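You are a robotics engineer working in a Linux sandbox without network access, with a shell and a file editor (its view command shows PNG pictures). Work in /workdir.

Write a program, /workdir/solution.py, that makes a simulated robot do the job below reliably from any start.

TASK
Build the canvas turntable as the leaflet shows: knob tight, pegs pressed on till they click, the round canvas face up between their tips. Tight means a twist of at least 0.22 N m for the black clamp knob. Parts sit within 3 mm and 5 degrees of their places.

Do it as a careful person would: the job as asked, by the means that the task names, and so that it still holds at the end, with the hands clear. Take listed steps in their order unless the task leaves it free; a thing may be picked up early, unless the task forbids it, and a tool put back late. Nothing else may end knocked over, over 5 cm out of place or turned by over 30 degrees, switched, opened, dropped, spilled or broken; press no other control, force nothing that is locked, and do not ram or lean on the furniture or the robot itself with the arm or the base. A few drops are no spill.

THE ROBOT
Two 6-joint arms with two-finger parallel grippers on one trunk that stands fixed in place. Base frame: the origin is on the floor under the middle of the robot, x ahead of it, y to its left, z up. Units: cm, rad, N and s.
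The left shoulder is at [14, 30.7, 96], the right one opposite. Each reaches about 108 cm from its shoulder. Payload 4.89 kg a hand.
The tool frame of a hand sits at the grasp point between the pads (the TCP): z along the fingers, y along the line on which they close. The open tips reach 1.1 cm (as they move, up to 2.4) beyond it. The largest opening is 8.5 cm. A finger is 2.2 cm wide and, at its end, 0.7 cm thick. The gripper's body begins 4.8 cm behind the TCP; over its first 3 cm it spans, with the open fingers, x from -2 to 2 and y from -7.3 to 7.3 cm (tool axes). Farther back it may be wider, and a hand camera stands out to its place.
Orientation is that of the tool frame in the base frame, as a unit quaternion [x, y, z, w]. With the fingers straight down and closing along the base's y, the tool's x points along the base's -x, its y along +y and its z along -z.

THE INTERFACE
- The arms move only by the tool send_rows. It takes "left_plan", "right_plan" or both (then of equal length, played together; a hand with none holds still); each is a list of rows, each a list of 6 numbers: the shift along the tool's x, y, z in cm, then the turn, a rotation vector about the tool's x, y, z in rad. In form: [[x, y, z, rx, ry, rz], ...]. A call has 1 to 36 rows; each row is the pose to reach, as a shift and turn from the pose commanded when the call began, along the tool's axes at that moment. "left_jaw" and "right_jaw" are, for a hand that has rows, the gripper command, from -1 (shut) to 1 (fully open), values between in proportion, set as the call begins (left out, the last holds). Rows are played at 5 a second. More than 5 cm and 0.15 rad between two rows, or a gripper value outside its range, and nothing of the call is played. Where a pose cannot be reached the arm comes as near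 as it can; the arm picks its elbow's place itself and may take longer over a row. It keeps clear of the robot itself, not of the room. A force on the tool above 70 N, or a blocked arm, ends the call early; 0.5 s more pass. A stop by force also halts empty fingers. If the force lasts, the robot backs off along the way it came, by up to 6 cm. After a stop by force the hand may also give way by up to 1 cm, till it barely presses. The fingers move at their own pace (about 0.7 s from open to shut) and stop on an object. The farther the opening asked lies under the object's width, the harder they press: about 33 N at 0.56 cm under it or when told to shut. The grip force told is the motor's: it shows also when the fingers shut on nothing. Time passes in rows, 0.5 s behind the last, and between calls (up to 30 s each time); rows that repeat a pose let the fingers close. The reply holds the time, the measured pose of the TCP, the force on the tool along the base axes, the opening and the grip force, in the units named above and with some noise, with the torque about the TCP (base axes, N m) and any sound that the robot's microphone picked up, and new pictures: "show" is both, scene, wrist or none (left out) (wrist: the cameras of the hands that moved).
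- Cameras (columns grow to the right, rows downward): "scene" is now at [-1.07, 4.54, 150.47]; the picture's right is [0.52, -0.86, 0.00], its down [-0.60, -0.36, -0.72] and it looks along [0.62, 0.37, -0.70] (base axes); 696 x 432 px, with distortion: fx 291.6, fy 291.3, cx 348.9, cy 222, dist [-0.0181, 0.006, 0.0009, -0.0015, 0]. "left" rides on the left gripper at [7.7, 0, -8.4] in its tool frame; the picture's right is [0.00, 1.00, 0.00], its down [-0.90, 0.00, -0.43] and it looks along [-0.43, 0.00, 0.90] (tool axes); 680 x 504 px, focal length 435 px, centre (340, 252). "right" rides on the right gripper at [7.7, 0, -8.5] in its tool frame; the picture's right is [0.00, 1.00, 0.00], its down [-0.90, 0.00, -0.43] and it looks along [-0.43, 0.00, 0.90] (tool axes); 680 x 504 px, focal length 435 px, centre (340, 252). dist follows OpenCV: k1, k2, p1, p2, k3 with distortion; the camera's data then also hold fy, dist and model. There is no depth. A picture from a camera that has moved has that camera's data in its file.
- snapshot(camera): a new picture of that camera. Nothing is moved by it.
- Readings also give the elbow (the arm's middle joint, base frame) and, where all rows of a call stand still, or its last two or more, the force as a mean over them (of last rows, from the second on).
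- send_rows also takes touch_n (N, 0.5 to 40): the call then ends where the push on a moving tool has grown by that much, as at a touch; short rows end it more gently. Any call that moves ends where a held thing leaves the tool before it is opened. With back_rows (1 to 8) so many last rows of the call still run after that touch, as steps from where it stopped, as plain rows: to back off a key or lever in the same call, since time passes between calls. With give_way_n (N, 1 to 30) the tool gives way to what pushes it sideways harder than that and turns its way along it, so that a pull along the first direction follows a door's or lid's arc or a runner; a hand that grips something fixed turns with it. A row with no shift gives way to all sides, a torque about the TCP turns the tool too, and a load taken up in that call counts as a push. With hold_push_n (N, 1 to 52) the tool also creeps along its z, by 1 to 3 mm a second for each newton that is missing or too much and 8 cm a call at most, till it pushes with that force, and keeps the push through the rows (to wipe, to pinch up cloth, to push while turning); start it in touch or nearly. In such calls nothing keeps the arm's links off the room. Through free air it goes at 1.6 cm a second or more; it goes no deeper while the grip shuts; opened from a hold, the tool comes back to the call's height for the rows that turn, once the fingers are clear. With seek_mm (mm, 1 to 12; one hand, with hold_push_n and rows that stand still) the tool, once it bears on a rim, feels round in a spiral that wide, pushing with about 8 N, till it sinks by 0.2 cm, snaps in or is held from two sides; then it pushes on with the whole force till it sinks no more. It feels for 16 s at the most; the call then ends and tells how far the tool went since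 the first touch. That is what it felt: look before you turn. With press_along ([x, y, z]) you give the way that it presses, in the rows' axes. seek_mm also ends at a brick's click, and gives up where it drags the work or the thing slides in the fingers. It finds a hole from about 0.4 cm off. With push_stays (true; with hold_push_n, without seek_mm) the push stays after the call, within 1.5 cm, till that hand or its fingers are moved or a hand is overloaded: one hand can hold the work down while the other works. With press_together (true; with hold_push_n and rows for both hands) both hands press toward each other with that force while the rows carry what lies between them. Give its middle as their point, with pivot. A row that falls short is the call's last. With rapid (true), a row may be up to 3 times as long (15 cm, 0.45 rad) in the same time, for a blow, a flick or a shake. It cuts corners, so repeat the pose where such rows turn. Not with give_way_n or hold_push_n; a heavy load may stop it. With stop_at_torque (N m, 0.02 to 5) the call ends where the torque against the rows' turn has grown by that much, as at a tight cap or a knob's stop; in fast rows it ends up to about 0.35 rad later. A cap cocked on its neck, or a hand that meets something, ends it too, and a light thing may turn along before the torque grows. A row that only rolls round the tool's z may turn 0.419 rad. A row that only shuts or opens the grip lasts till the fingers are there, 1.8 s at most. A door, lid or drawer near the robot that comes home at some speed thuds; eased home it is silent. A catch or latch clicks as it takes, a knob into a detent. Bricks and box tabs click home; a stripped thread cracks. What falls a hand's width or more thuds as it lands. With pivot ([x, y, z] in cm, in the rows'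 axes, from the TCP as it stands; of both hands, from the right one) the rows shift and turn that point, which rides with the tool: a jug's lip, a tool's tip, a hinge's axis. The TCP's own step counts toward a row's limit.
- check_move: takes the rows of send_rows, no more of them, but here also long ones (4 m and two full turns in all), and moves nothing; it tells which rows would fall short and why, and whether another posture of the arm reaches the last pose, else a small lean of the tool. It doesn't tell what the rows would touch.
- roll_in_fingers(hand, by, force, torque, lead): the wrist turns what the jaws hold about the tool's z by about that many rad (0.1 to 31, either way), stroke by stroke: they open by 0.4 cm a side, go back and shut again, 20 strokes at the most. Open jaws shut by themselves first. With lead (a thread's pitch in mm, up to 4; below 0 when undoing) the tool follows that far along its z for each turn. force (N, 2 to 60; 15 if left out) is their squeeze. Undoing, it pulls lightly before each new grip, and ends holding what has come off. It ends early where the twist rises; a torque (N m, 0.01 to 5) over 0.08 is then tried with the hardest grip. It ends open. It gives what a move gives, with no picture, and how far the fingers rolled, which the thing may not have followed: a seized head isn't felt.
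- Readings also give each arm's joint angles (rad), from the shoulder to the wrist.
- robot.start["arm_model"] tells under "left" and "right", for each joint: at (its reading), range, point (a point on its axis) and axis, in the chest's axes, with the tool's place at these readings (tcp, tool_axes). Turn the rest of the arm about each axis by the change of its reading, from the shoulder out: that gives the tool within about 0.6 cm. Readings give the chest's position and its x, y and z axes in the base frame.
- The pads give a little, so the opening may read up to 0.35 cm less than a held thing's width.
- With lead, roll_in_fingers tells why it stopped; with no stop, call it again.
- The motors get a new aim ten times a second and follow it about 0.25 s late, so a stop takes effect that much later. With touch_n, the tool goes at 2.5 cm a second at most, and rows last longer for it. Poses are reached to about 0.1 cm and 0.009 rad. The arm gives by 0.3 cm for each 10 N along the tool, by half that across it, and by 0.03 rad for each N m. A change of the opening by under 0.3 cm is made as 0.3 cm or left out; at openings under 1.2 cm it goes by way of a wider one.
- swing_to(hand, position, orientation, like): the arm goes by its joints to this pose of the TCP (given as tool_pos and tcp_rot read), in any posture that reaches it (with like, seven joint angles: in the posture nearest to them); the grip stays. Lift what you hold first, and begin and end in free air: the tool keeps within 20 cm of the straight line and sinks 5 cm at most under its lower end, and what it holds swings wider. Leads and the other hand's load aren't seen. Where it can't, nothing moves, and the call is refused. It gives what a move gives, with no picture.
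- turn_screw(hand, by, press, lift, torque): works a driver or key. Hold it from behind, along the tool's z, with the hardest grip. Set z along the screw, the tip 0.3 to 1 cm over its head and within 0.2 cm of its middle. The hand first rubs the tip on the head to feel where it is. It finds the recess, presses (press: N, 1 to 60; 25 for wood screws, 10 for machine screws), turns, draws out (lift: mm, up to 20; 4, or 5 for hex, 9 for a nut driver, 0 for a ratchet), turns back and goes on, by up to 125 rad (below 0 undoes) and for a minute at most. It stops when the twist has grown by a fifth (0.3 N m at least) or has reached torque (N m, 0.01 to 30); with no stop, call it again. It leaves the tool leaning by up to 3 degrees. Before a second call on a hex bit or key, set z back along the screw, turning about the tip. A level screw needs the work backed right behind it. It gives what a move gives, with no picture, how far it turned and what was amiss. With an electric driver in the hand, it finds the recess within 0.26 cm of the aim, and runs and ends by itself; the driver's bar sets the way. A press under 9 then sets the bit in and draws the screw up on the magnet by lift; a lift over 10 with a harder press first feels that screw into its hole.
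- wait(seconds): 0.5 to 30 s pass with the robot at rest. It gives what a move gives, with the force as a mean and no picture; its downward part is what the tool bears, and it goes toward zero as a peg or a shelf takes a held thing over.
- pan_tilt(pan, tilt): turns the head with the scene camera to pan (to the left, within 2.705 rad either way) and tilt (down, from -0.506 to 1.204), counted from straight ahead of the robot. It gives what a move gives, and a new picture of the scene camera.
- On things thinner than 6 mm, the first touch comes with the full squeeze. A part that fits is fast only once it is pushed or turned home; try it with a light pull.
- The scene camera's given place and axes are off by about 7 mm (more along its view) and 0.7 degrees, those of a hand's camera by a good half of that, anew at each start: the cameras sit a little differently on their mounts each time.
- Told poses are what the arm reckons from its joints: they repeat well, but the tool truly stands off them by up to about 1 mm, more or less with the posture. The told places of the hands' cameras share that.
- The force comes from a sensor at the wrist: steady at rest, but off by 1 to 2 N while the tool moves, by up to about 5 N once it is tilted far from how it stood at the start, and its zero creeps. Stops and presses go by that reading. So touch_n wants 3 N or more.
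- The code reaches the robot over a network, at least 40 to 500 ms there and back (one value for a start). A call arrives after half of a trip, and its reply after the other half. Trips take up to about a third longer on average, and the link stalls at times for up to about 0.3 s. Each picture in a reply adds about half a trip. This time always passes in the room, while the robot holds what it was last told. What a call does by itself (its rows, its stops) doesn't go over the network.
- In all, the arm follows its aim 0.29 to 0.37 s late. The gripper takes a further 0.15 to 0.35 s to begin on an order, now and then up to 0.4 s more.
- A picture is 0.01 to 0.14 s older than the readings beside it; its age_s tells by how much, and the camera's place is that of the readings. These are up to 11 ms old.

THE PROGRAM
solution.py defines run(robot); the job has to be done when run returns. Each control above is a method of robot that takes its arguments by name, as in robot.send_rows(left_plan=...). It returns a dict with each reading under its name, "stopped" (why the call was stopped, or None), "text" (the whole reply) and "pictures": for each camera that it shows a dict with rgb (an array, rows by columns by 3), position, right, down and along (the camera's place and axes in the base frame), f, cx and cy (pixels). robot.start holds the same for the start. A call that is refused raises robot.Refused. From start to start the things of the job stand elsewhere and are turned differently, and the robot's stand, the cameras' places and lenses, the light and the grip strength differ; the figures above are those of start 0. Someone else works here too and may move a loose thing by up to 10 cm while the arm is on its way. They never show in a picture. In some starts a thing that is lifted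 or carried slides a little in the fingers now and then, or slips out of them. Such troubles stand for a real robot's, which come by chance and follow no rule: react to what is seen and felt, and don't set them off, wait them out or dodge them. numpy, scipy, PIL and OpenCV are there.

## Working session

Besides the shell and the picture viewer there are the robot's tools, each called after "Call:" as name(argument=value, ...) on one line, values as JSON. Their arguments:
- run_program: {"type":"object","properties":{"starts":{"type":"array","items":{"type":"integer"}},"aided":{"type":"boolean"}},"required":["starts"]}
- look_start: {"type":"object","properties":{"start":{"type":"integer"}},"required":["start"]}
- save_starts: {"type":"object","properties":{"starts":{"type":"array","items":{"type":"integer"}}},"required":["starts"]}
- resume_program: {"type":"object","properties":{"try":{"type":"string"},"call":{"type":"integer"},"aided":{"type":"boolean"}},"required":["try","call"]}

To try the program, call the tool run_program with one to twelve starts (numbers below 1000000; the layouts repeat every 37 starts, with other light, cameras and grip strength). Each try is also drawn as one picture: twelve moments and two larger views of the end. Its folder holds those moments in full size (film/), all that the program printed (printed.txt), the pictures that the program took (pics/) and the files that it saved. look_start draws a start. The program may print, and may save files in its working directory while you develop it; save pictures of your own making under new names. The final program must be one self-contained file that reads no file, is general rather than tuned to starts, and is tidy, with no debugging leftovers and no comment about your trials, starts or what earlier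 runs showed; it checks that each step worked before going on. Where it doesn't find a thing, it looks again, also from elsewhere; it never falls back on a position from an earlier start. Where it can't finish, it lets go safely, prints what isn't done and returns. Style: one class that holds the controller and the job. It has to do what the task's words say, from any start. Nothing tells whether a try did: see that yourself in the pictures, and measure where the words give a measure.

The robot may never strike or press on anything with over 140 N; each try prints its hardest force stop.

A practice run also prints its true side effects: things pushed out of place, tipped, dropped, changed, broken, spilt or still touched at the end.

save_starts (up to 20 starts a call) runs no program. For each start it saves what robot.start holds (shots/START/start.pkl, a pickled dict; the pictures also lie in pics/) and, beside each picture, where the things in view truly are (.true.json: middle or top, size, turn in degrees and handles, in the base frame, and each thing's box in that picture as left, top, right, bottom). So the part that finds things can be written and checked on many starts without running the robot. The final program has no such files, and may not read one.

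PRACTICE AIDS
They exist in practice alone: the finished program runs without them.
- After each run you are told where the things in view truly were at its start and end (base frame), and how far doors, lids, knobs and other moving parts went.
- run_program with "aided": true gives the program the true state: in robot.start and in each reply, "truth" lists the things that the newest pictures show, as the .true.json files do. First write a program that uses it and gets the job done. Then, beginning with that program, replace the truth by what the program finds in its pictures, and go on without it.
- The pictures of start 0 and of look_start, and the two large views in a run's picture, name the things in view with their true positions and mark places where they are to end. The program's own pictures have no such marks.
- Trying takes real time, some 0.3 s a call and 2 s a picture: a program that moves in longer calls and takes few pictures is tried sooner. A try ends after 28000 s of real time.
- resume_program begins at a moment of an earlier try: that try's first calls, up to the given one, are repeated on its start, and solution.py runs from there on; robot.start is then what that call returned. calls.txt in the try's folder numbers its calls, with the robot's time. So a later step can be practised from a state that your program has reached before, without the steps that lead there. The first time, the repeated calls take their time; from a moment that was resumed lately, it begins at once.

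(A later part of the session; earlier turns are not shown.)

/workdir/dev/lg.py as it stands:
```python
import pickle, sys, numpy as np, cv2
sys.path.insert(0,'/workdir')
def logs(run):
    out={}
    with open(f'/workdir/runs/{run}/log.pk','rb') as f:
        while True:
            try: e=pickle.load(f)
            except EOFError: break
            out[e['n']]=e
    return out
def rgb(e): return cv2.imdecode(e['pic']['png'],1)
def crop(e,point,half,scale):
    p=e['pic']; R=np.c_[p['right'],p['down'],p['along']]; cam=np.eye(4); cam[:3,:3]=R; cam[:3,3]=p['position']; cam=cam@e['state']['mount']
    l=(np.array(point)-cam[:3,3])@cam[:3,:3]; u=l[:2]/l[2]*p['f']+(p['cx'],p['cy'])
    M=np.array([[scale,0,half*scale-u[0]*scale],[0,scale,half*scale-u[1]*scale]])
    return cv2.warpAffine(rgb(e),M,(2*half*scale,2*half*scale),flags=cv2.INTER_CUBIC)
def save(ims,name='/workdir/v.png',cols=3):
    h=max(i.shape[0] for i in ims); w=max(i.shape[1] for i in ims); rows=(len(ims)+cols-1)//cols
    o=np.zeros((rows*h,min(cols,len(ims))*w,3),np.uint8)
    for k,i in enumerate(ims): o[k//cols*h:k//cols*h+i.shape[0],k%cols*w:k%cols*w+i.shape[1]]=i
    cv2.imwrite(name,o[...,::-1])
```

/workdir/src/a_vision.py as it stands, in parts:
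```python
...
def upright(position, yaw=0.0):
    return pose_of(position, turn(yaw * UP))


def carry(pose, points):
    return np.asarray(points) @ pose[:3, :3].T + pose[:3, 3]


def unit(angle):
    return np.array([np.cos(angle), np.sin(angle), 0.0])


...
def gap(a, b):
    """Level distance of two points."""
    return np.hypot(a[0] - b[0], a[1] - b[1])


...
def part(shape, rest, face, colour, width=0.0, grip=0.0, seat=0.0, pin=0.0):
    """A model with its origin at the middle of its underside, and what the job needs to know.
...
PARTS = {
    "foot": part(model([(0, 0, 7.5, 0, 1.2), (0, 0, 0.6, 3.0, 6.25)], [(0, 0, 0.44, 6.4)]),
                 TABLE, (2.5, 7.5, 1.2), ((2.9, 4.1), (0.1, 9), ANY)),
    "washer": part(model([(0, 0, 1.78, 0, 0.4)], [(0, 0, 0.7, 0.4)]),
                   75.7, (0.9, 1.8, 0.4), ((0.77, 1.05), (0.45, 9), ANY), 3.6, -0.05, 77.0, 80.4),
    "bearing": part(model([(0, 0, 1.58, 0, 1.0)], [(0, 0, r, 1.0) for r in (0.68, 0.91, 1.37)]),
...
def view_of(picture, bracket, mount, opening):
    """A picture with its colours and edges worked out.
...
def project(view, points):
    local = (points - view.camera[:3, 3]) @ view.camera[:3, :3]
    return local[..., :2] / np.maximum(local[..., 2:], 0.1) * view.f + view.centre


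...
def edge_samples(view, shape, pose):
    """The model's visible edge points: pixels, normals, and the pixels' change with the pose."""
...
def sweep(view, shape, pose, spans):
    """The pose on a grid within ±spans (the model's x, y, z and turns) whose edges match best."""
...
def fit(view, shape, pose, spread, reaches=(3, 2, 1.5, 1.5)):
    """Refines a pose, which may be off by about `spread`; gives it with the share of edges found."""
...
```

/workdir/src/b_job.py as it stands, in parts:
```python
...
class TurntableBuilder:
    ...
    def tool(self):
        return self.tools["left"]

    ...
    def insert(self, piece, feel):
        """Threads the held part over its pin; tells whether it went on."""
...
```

```bash
cd /workdir && python3 - <<'EOF'
import sys; sys.path.insert(0,'/workdir/dev')
from lg import *
L=logs('013_start38')
print([ (n,e['where']) for n,e in L.items() if n>280][:12])
save([rgb(L[n]) for n in (282,292,303,311)],cols=2)
EOF
```

```text
[(282, 'seated<add'), (284, 'find<pick<add'), (286, 'pick<add'), (290, 'pick<add'), (292, 'look_at_turntable<insert<add'), (294, 'insert<add'), (303, 'seated<add'), (311, 'seated<add'), (313, 'overlook<find<pick'), (315, 'find<pick<add'), (317, 'overlook<find<pick'), (319, 'overlook<find<pick')]
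```

View /workdir/v.png

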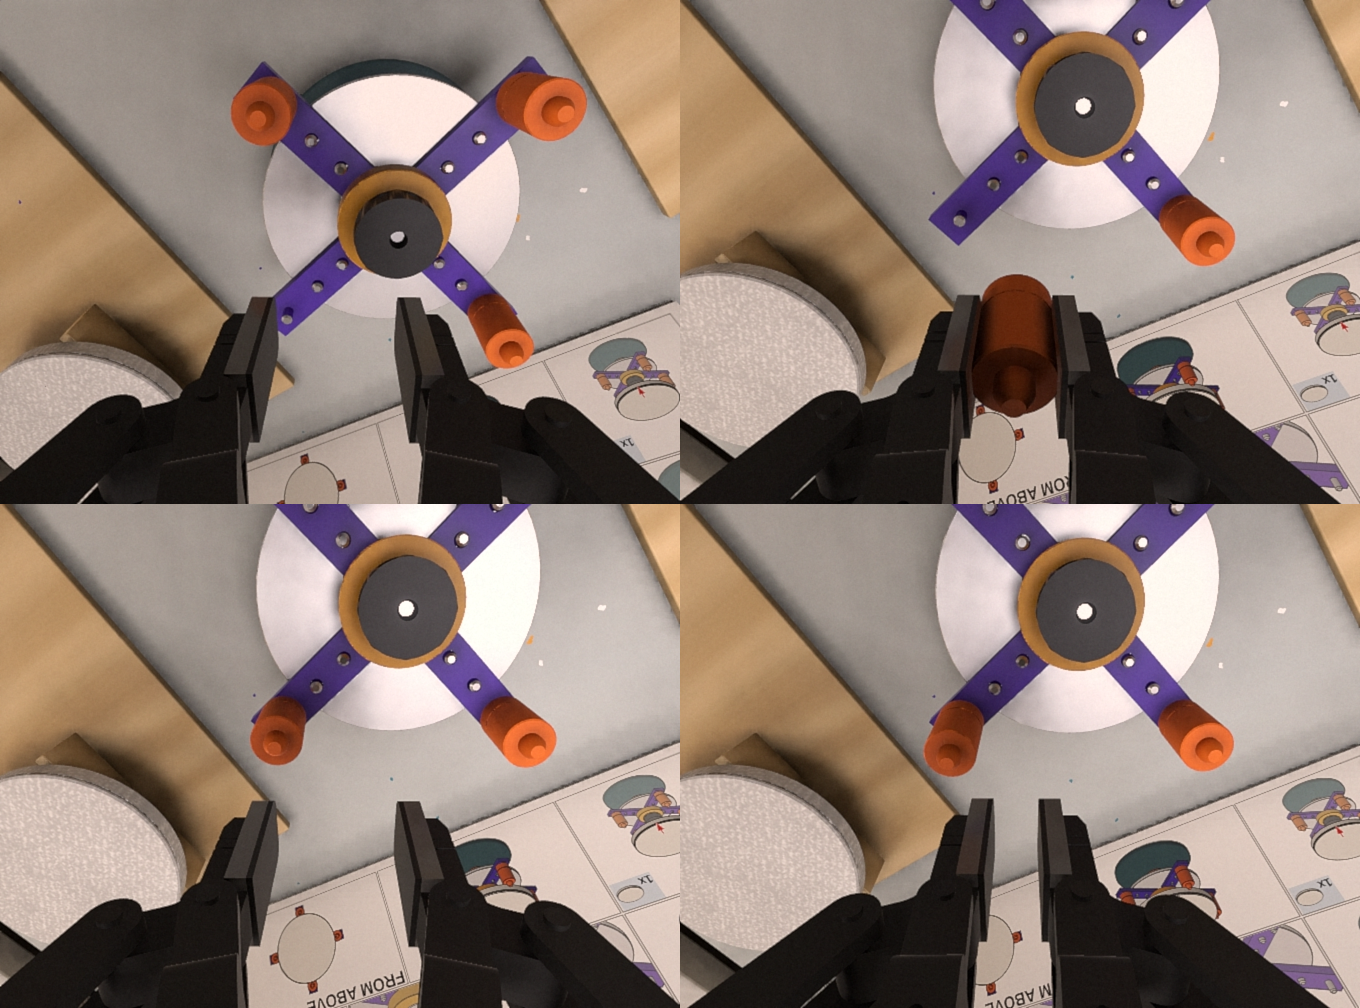

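```bash
cd /workdir && python3 - <<'EOF'
import sys; sys.path.insert(0,'/workdir/dev')
from lg import *
L=logs('013_start38')
for n in (108,111,113,131,133):
    if n in L: print(n,L[n]['where'],[(t['centre'],t['yaw'],t['tilt']) for t in L[n]['truth'] if 'turntable arm' in t['name']])
print(L[131]['truth'][0])
L2=logs('013_start42')
save([rgb(L[n]) for n in (111,131)]+[rgb(L2[n]) for n in (222,245)],cols=2)
EOF
sed -n '/===== arm@129/,/===== arm@145/p' runs/013_start38/trace.txt | cut -c1-200 | head -8; grep -n "^10[7-9]\|^11[01]" runs/013_start38/calls.txt | cut -c1-300
```

```text
108 pick<add [([33.3, 67.7, 76.6], 51.0, 0), ([37.4, 64.3, 80.6], -129.0, 0), ([68.2, 58.2, 82.1], 58.0, 0)]
111 look_at_turntable<insert<add [([62.2, 48.5, 82.1], -122.0, 0), ([68.2, 58.2, 82.1], 58.0, 0)]
113 find<pick<add [([33.3, 67.7, 76.6], 51.0, 0), ([46.6, 58.8, 76.6], -148.0, 0), ([68.2, 58.2, 82.1], 58.0, 0)]
131 find<pick<add [([70.0, 50.4, 82.1], -32.0, 0), ([46.6, 58.8, 76.6], -148.0, 0), ([62.2, 48.5, 82.1], -121.0, 0), ([68.1, 58.2, 82.1], 58.0, 0)]
133 pick<add [([46.6, 58.8, 76.6], -148.0, 0), ([68.1, 58.2, 82.1], 58.0, 0)]
{'name': 'turntable foot', 'centre': [65.2, 53.3, 77.2], 'size': [15.0, 15.0, 6.4], 'yaw': -49.0, 'tilt': 0, 'foot_top_z': [74.0, 80.4]}
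===== arm@129
#130 t233.8 travel<find<pick n9 {'left_jaw': -0.15} l[49.08, 60.48, 88.31] F[1.2, -0.5, 0.9] Mz0.0 w3.52 j7 -0.141
#131 LOOK find<pick<add
    find (arm) -> P[47.29 59.39 75.7 ] yaw-148.2 tilt0.0 sup [0.   0.   0.   0.81] ([46.6, 58.8, 76.6], -148.0, 0)
#132 t236.4 travel<pick<add n7  l[47.31, 59.28, 81.67] F[0.6, -0.5, 1.0] Mz0.0 w3.52 j7 -0.143
#133 LOOK pick<add
#134 t239.4 move<pick<add n10 {'touch_n': 5} l[47.29, 59.34, 78.11] F[0.9, -0.1, 0.7] Mz0.0 w3.52 j7 -0.145
#135 t241.2 set_opening<pick<add n1 {'left_jaw': -1.0} l[47.28, 59.33, 78.13] F[1.0, -1.0, 1.4] Mz-0.01 w2.19 j7 -0.143
107:107 196.1 s send_rows
108:108 196.2 s snapshot
109:109 198.9 s send_rows
110:110 201.0 s send_rows
111:111 201.1 s snapshot
```

View /workdir/v.png

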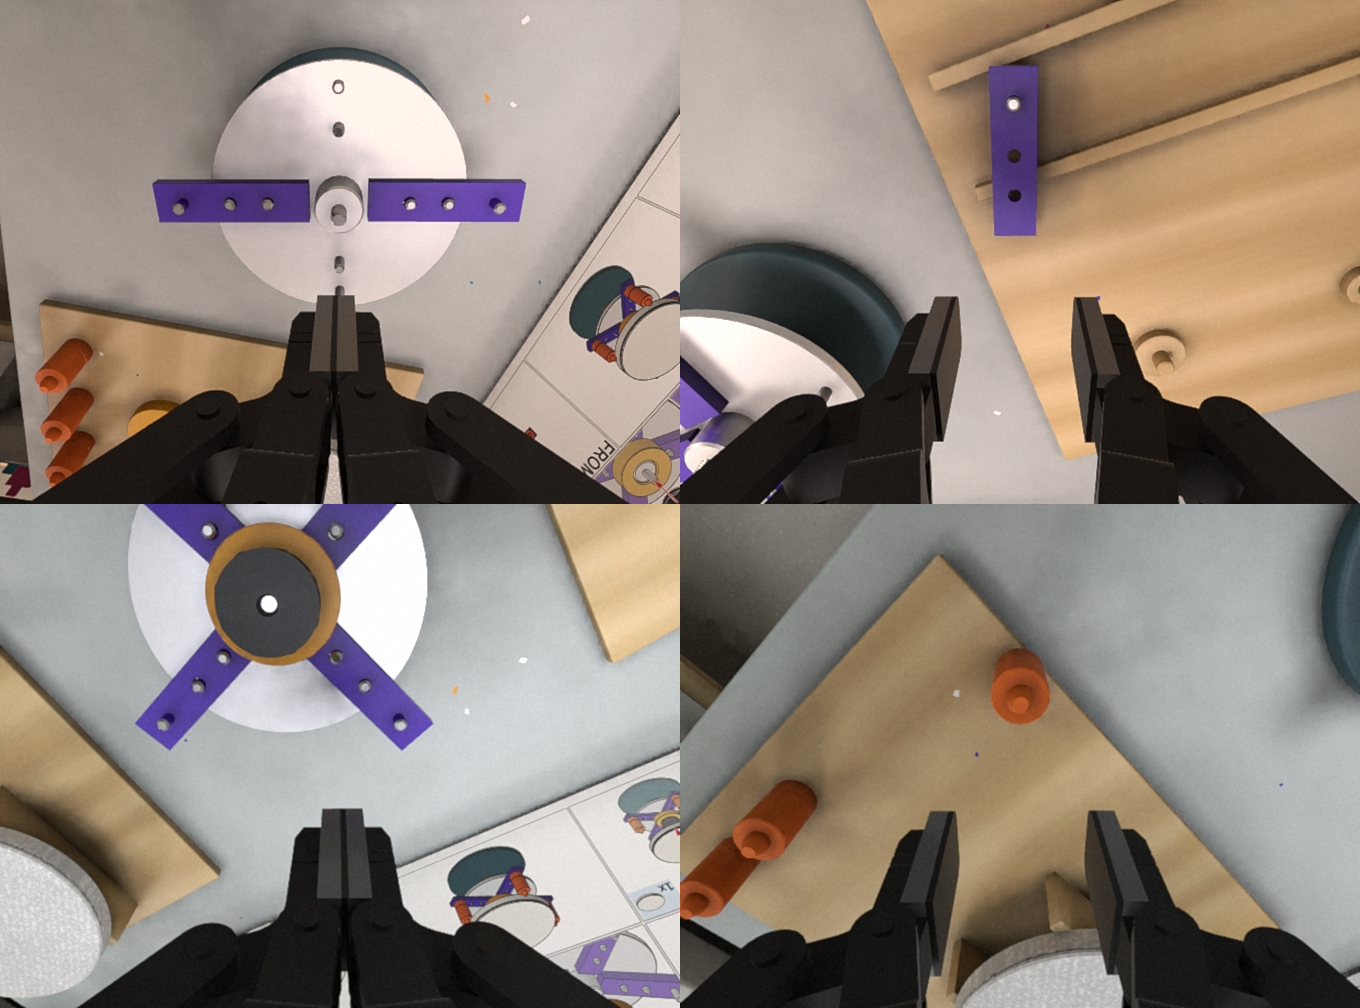

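```bash
cd /workdir && cat >> dev/lg.py <<'EOF'
import importlib.util
def module():
    src=open('/workdir/src/a_vision.py').read()+open('/workdir/src/b_job.py').read()
    import types; m=types.ModuleType('sol'); exec(compile(src,'sol','exec'),m.__dict__); return m
S=module()
np.set_printoptions(precision=2,suppress=True,linewidth=200)
def V(e):
    p=dict(e['pic']); p['rgb']=rgb(e); st=e['state']
    return S.view_of(p,st['bracket'],st['mount'],e['opening'])
def overlay(e,v,items,point,half,scale):
    im=crop(e,point,half,scale); u=S.project(v,np.array(point,float))
    for shape,pose in items:
        px,nm,_=S.edge_samples(v,shape,pose)
        for p in (px-u+half)*scale: cv2.circle(im,(int(round(p[0])),int(round(p[1]))),1,(0,255,0),-1)
    return im
def bright(im,g=0.6): return (255*(im/255.)**g).astype(np.uint8)
EOF
python3 - <<'EOF'
import sys; sys.path.insert(0,'/workdir/dev')
from lg import *
ims=[]
for run,ns in (('013_start38',(225,229,303)),('013_start42',(215,230,265))):
    L=logs(run)
    for k,n in enumerate(ns):
        e=L[n]; v=V(e); st=e['state']
        if k==1: pose=v.tool@st['held'].grip
        elif k==0: pose=min(st['loose']['peg'],key=lambda p:S.gap(p[:3,3],v.tool[:3,3]))
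        else:
            pc=st['pieces'][-1]; pose=S.upright(S.carry(st['stand'],pc[2]*S.unit(pc[3])+pc[1]*S.UP))
        ims.append(bright(overlay(e,v,[(S.PARTS['peg'].shape,pose)],pose[:3,3]+[0,0,2.3],*((80,3) if k<2 else (48,5)))))
save(ims)
EOF
```

```text
(no output)
```

View /workdir/v.png

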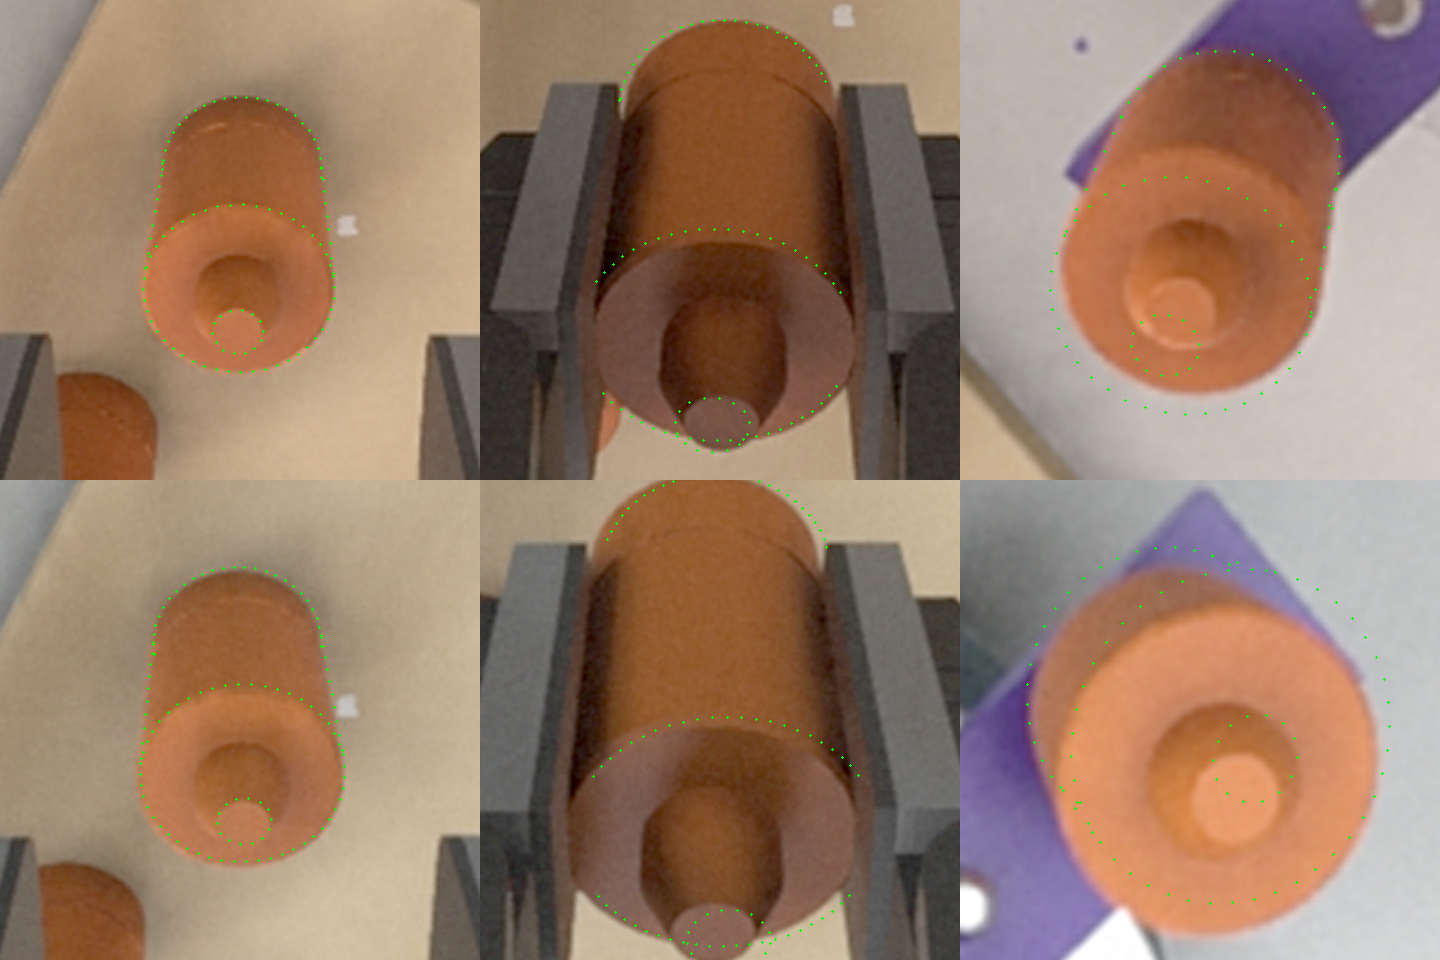

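```bash
cd /workdir && cat > dev/t7.py <<'EOF'
import sys; sys.path.insert(0,'/workdir/dev')
from lg import *
for run in sys.argv[1:]:
    L=logs(run); line=''; last=None
    for n,e in L.items():
        st=e['state']; h=st['held']
        if not h or e['opening']<1: continue
        if e['where'].startswith('pick<'):
            g0=h.grip.copy(); print(line); line=f'{run[-2:]} {h.name:8s}{n:4d}'
        v=V(e); part=S.PARTS[h.name]; twist = 0.02 if h.name in ("arm", "platter") else 0.0
        ex=v.tool@g0
        p=S.sweep(v,part.shape,ex,[0.4,0.2,0,0,0,0]); p,s=S.fit(v,part.shape,p,[0.5,0.2,0,0,0,twist])
        q,s2=S.fit(v,part.shape,p,[0.5,0.2,0.5,0.01,0.1,twist])
        d=np.linalg.inv(ex)@p; d2=np.linalg.inv(ex)@q
        line+=f' | {d[0,3]:5.2f} {d[1,3]:5.2f} s{s:.2f}  {d2[0,3]:5.2f} {d2[2,3]:5.2f} {np.degrees(d2[0,2]):4.1f} s{s2:.2f}'
    print(line)
EOF
python3 dev/t7.py 013_start38 013_start42 | cut -c1-150
```

```text
38 washer    28 |  0.02  0.06 s0.70   0.03 -0.03  1.5 s0.83 |  0.03  0.06 s0.61   0.07 -0.10  1.2 s0.80 |  0.03  0.06 s0.63   0.03 -0.04  2.1 s0.79
38 bearing   44 |  0.01  0.06 s0.80   0.01 -0.03  0.9 s0.85 |  0.01  0.06 s0.79   0.03 -0.04  0.6 s0.84 |  0.01  0.06 s0.82   0.02 -0.03  0.5 s0.84
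38 platter   60 | -0.08  0.06 s0.67  -0.08 -0.03  0.2 s0.70 | -0.07  0.06 s0.65  -0.04 -0.07  0.0 s0.68 | -0.08  0.06 s0.65  -0.09 -0.01  0.2 s0.67
38 arm       76 | -0.13  0.07 s0.77  -0.09 -0.06 -0.2 s0.79 | -0.14  0.07 s0.69  -0.04 -0.12 -0.4 s0.78 | -0.11  0.07 s0.78  -0.05 -0.10 -0.5 s0.82
38 arm       92 |  0.06 -0.07 s0.78   0.05 -0.05 -0.0 s0.83 |  0.06 -0.07 s0.73   0.04 -0.06 -0.0 s0.82 |  0.09 -0.07 s0.78   0.06 -0.04  0.2 s0.80
38 arm      108 |  0.08 -0.08 s0.70   0.05 -0.10  0.2 s0.84
38 arm      119 | -0.08  0.07 s0.71  -0.06 -0.06  0.1 s0.80 | -0.08  0.06 s0.81  -0.04 -0.08 -0.1 s0.88 | -0.08  0.06 s0.85  -0.05 -0.07 -0.1 s0.88
38 arm      137 |  0.08 -0.07 s0.82   0.07 -0.04  0.2 s0.85 |  0.08 -0.06 s0.87   0.07 -0.00  0.3 s0.89 |  0.08 -0.06 s0.86   0.09  0.01 -0.1 s0.86
38 ring     153 | -0.02  0.01 s0.49   0.02 -0.08 -1.1 s0.64 | -0.08  0.07 s0.62   0.02 -0.12 -1.0 s0.71 | -0.07  0.05 s0.66  -0.01 -0.08 -0.5 s0.71
38 knob     169 | -0.03  0.06 s0.84  -0.03 -0.01  0.3 s0.85 | -0.03  0.05 s0.81   0.00 -0.05  0.1 s0.85 | -0.04  0.06 s0.82  -0.03 -0.02  0.4 s0.84
38 peg      229 |  0.01  0.07 s0.71   0.01  0.02 -0.5 s0.74 |  0.01  0.08 s0.70   0.05 -0.05 -0.2 s0.77 | -0.01  0.08 s0.78  -0.01 -0.00  0.3 s0.78
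38 peg      250 | -0.03  0.07 s0.65  -0.01  0.01 -0.7 s0.75 | -0.02  0.09 s0.66   0.05 -0.09 -0.1 s0.78 | -0.05  0.07 s0.71  -0.04 -0.04  0.5 s0.74
38 peg      270 | -0.01  0.07 s0.69   0.01  0.01 -0.8 s0.75 | -0.02  0.06 s0.59   0.06 -0.07 -0.4 s0.72 | -0.03  0.07 s0.74  -0.01 -0.03  0.3 s0.74
38 peg      290 |  0.01  0.07 s0.68   0.02  0.01 -0.8 s0.71 |  0.01  0.09 s0.62   0.08 -0.08 -0.2 s0.74 | -0.00  0.07 s0.67   0.02 -0.01 -0.5 s0.70

42 washer    28 | -0.01 -0.13 s0.65   0.02 -0.07  1.1 s0.78 | -0.01 -0.12 s0.65   0.03 -0.09  0.7 s0.77 | -0.03 -0.13 s0.64  -0.01 -0.03  1.4 s0.75
42 bearing   44 | -0.04 -0.11 s0.81  -0.06  0.02  0.5 s0.82 | -0.03 -0.11 s0.79  -0.04  0.00  0.3 s0.80 | -0.03 -0.11 s0.78  -0.05  0.01  0.3 s0.79
42 platter   63 | -0.00 -0.08 s0.33  -0.03  0.06  0.0 s0.38 | -0.01 -0.08 s0.37  -0.03  0.08 -0.1 s0.40 | -0.03 -0.10 s0.38   0.04  0.15 -1.4 s0.42
42 arm       82 |  0.03 -0.13 s0.73   0.07 -0.06 -0.6 s0.77 |  0.04 -0.11 s0.76   0.08 -0.07 -0.5 s0.79 |  0.03 -0.12 s0.77   0.05 -0.04 -0.5 s0.80
42 arm       98 | -0.01  0.12 s0.78  -0.02 -0.03  0.4 s0.80 | -0.01  0.13 s0.72  -0.05 -0.06  0.6 s0.75 | -0.02  0.12 s0.70   0.02  0.04 -0.1 s0.71
42 arm      114 | -0.01  0.12 s0.78  -0.03 -0.03  0.3 s0.80 | -0.01  0.11 s0.83  -0.02 -0.00  0.3 s0.86 | -0.01  0.12 s0.85   0.00  0.02 -0.1 s0.85
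42 arm      130 |  0.04 -0.12 s0.72   0.02  0.03 -0.1 s0.76 |  0.05 -0.11 s0.80   0.07 -0.04 -0.5 s0.84 |  0.04 -0.11 s0.79   0.05 -0.02 -0.5 s0.86
42 ring     146 | -0.02 -0.14 s0.51   0.06 -0.04 -1.4 s0.64 | -0.02 -0.12 s0.62   0.04 -0.05 -1.2 s0.69 | -0.01 -0.12 s0.67  -0.01  0.01 -0.4 s0.68
42 knob     162 |  0.03 -0.11 s0.77  -0.02  0.05  0.2 s0.80 |  0.03 -0.11 s0.78   0.01  0.02  0.1 s0.78 |  0.03 -0.11 s0.75  -0.02  0.04  0.4 s0.78
42 peg      219 | -0.05 -0.12 s0.67  -0.07  0.04 -0.7 s0.69
42 peg      230 | -0.02 -0.12 s0.65   0.00 -0.00 -0.7 s0.70 | -0.02 -0.13 s0.64   0.04 -0.06 -0.1 s0.74 | -0.04 -0.11 s0.67  -0.03 -0.01  0.0 s0.71
42 peg      251 | -0.02 -0.11 s0.68  -0.03  0.04 -0.7 s0.74 | -0.01 -0.11 s0.67   0.01 -0.01 -0.4 s0.72 | -0.05 -0.12 s0.67  -0.08  0.04  0.3 s0.68
42 peg      281 | -0.03 -0.12 s0.65  -0.04  0.04 -1.0 s0.69 | -0.03 -0.13 s0.65   0.01 -0.02 -0.6 s0.73 | -0.05 -0.13 s0.70  -0.06  0.02 -0.1 s0.69
42 peg      310 | -0.01 -0.11 s0.67  -0.02  0.03 -0.6 s0.69 | -0.01 -0.12 s0.63   0.02 -0.02 -0.4 s0.70 |  0.00 -0.12 s0.66   0.00 -0.01  0.3 s0.65 | 
```

```bash
cd /workdir && sed -n '/===== bearing/,/===== platter/p' runs/013_start42/trace.txt | cut -c1-200 | grep -v "^#"; python3 - <<'EOF'
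import sys; sys.path.insert(0,'/workdir/dev')
from lg import *
ims=[]
for run,ns in (('013_start38',(60,62)),('013_start42',(63,65))):
    L=logs(run); print([(n,e['where']) for n,e in L.items() if 56<n<75])
    for k,n in enumerate(ns):
        n=min(L,key=lambda m:abs(m-n)); e=L[n]; v=V(e); st=e['state']
        pose=v.tool@st['held'].grip; im=rgb(e).copy()
        px,_,_=S.edge_samples(v,S.PARTS['platter'].shape,pose)
        for p in px: cv2.circle(im,(int(round(p[0])),int(round(p[1]))),0,(0,255,0),-1)
        ims.append(im)
save(ims,cols=2)
EOF
```

```text
===== bearing@55
    find (platter) -> P[50.93 73.46 75.7 ] yaw20.1 tilt0.0 sup [0.08 0.06 0.07 0.79] ([50.9, 73.5, 78.7], -25.0, 0)
    measure_grip (~) -> True sup [0.33 0.68] grip [-0.03 -0.08  5.6 ] tilt [ 0.4 -0.3] at [50.87 73.39 79.41] true ([50.9, 73.4, 82.5], -25.0, 0)
    pick (platter) -> True sup [0.79 0.69 0.33 0.68] 
    measure_grip (~) -> True sup [0.69 0.68] grip [-0.03 -0.09  5.6 ] tilt [ 0.4 -0.3] at [69.92 53.75 84.3 ] true ([69.9, 53.8, 87.4], -31.0, 0)
    follow (~) -> True sup [0.67] P[61.93 51.83 74.  ] yaw14.2 tilt0.0 true [([62.0, 51.9, 77.2], -50.0, 0)] 
    target (~ (platter 4.40 0.00 0.00)) -> P[61.93 51.83 78.4 ] yaw14.2 tilt0.0 sup [] 
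    measure_grip (~) -> True sup [0.66 0.65] grip [-0.03 -0.09  5.6 ] tilt [ 0.4 -0.3] at [61.9  51.79 80.96] true ([62.0, 51.9, 84.0], -31.0, 0)
    insert ((platter 4.40 0.00 0.00)) -> True sup [0.68 0.67 0.66 0.65] 78.4
    follow (~) -> True sup [0.71] P[61.92 51.83 74.  ] yaw14.2 tilt0.0 true [([62.0, 51.9, 77.2], -50.0, 0)] [([62.0, 51.9, 81.4], -31.0, 0)]
    seated ((platter 4.40 0.00 0.00)) -> True sup [0.71 0.72] [([62.0, 51.9, 81.4], -31.0, 0)]
===== platter@74
[(60, 'pick<add'), (62, 'look_at_turntable<insert<add'), (64, 'insert<add'), (68, 'seated<add'), (70, 'find<pick<add'), (72, 'pick<add')]
[(57, 'find<pick<add'), (59, 'pick<add'), (63, 'pick<add'), (65, 'look_at_turntable<insert<add'), (67, 'insert<add'), (74, 'seated<add')]
```

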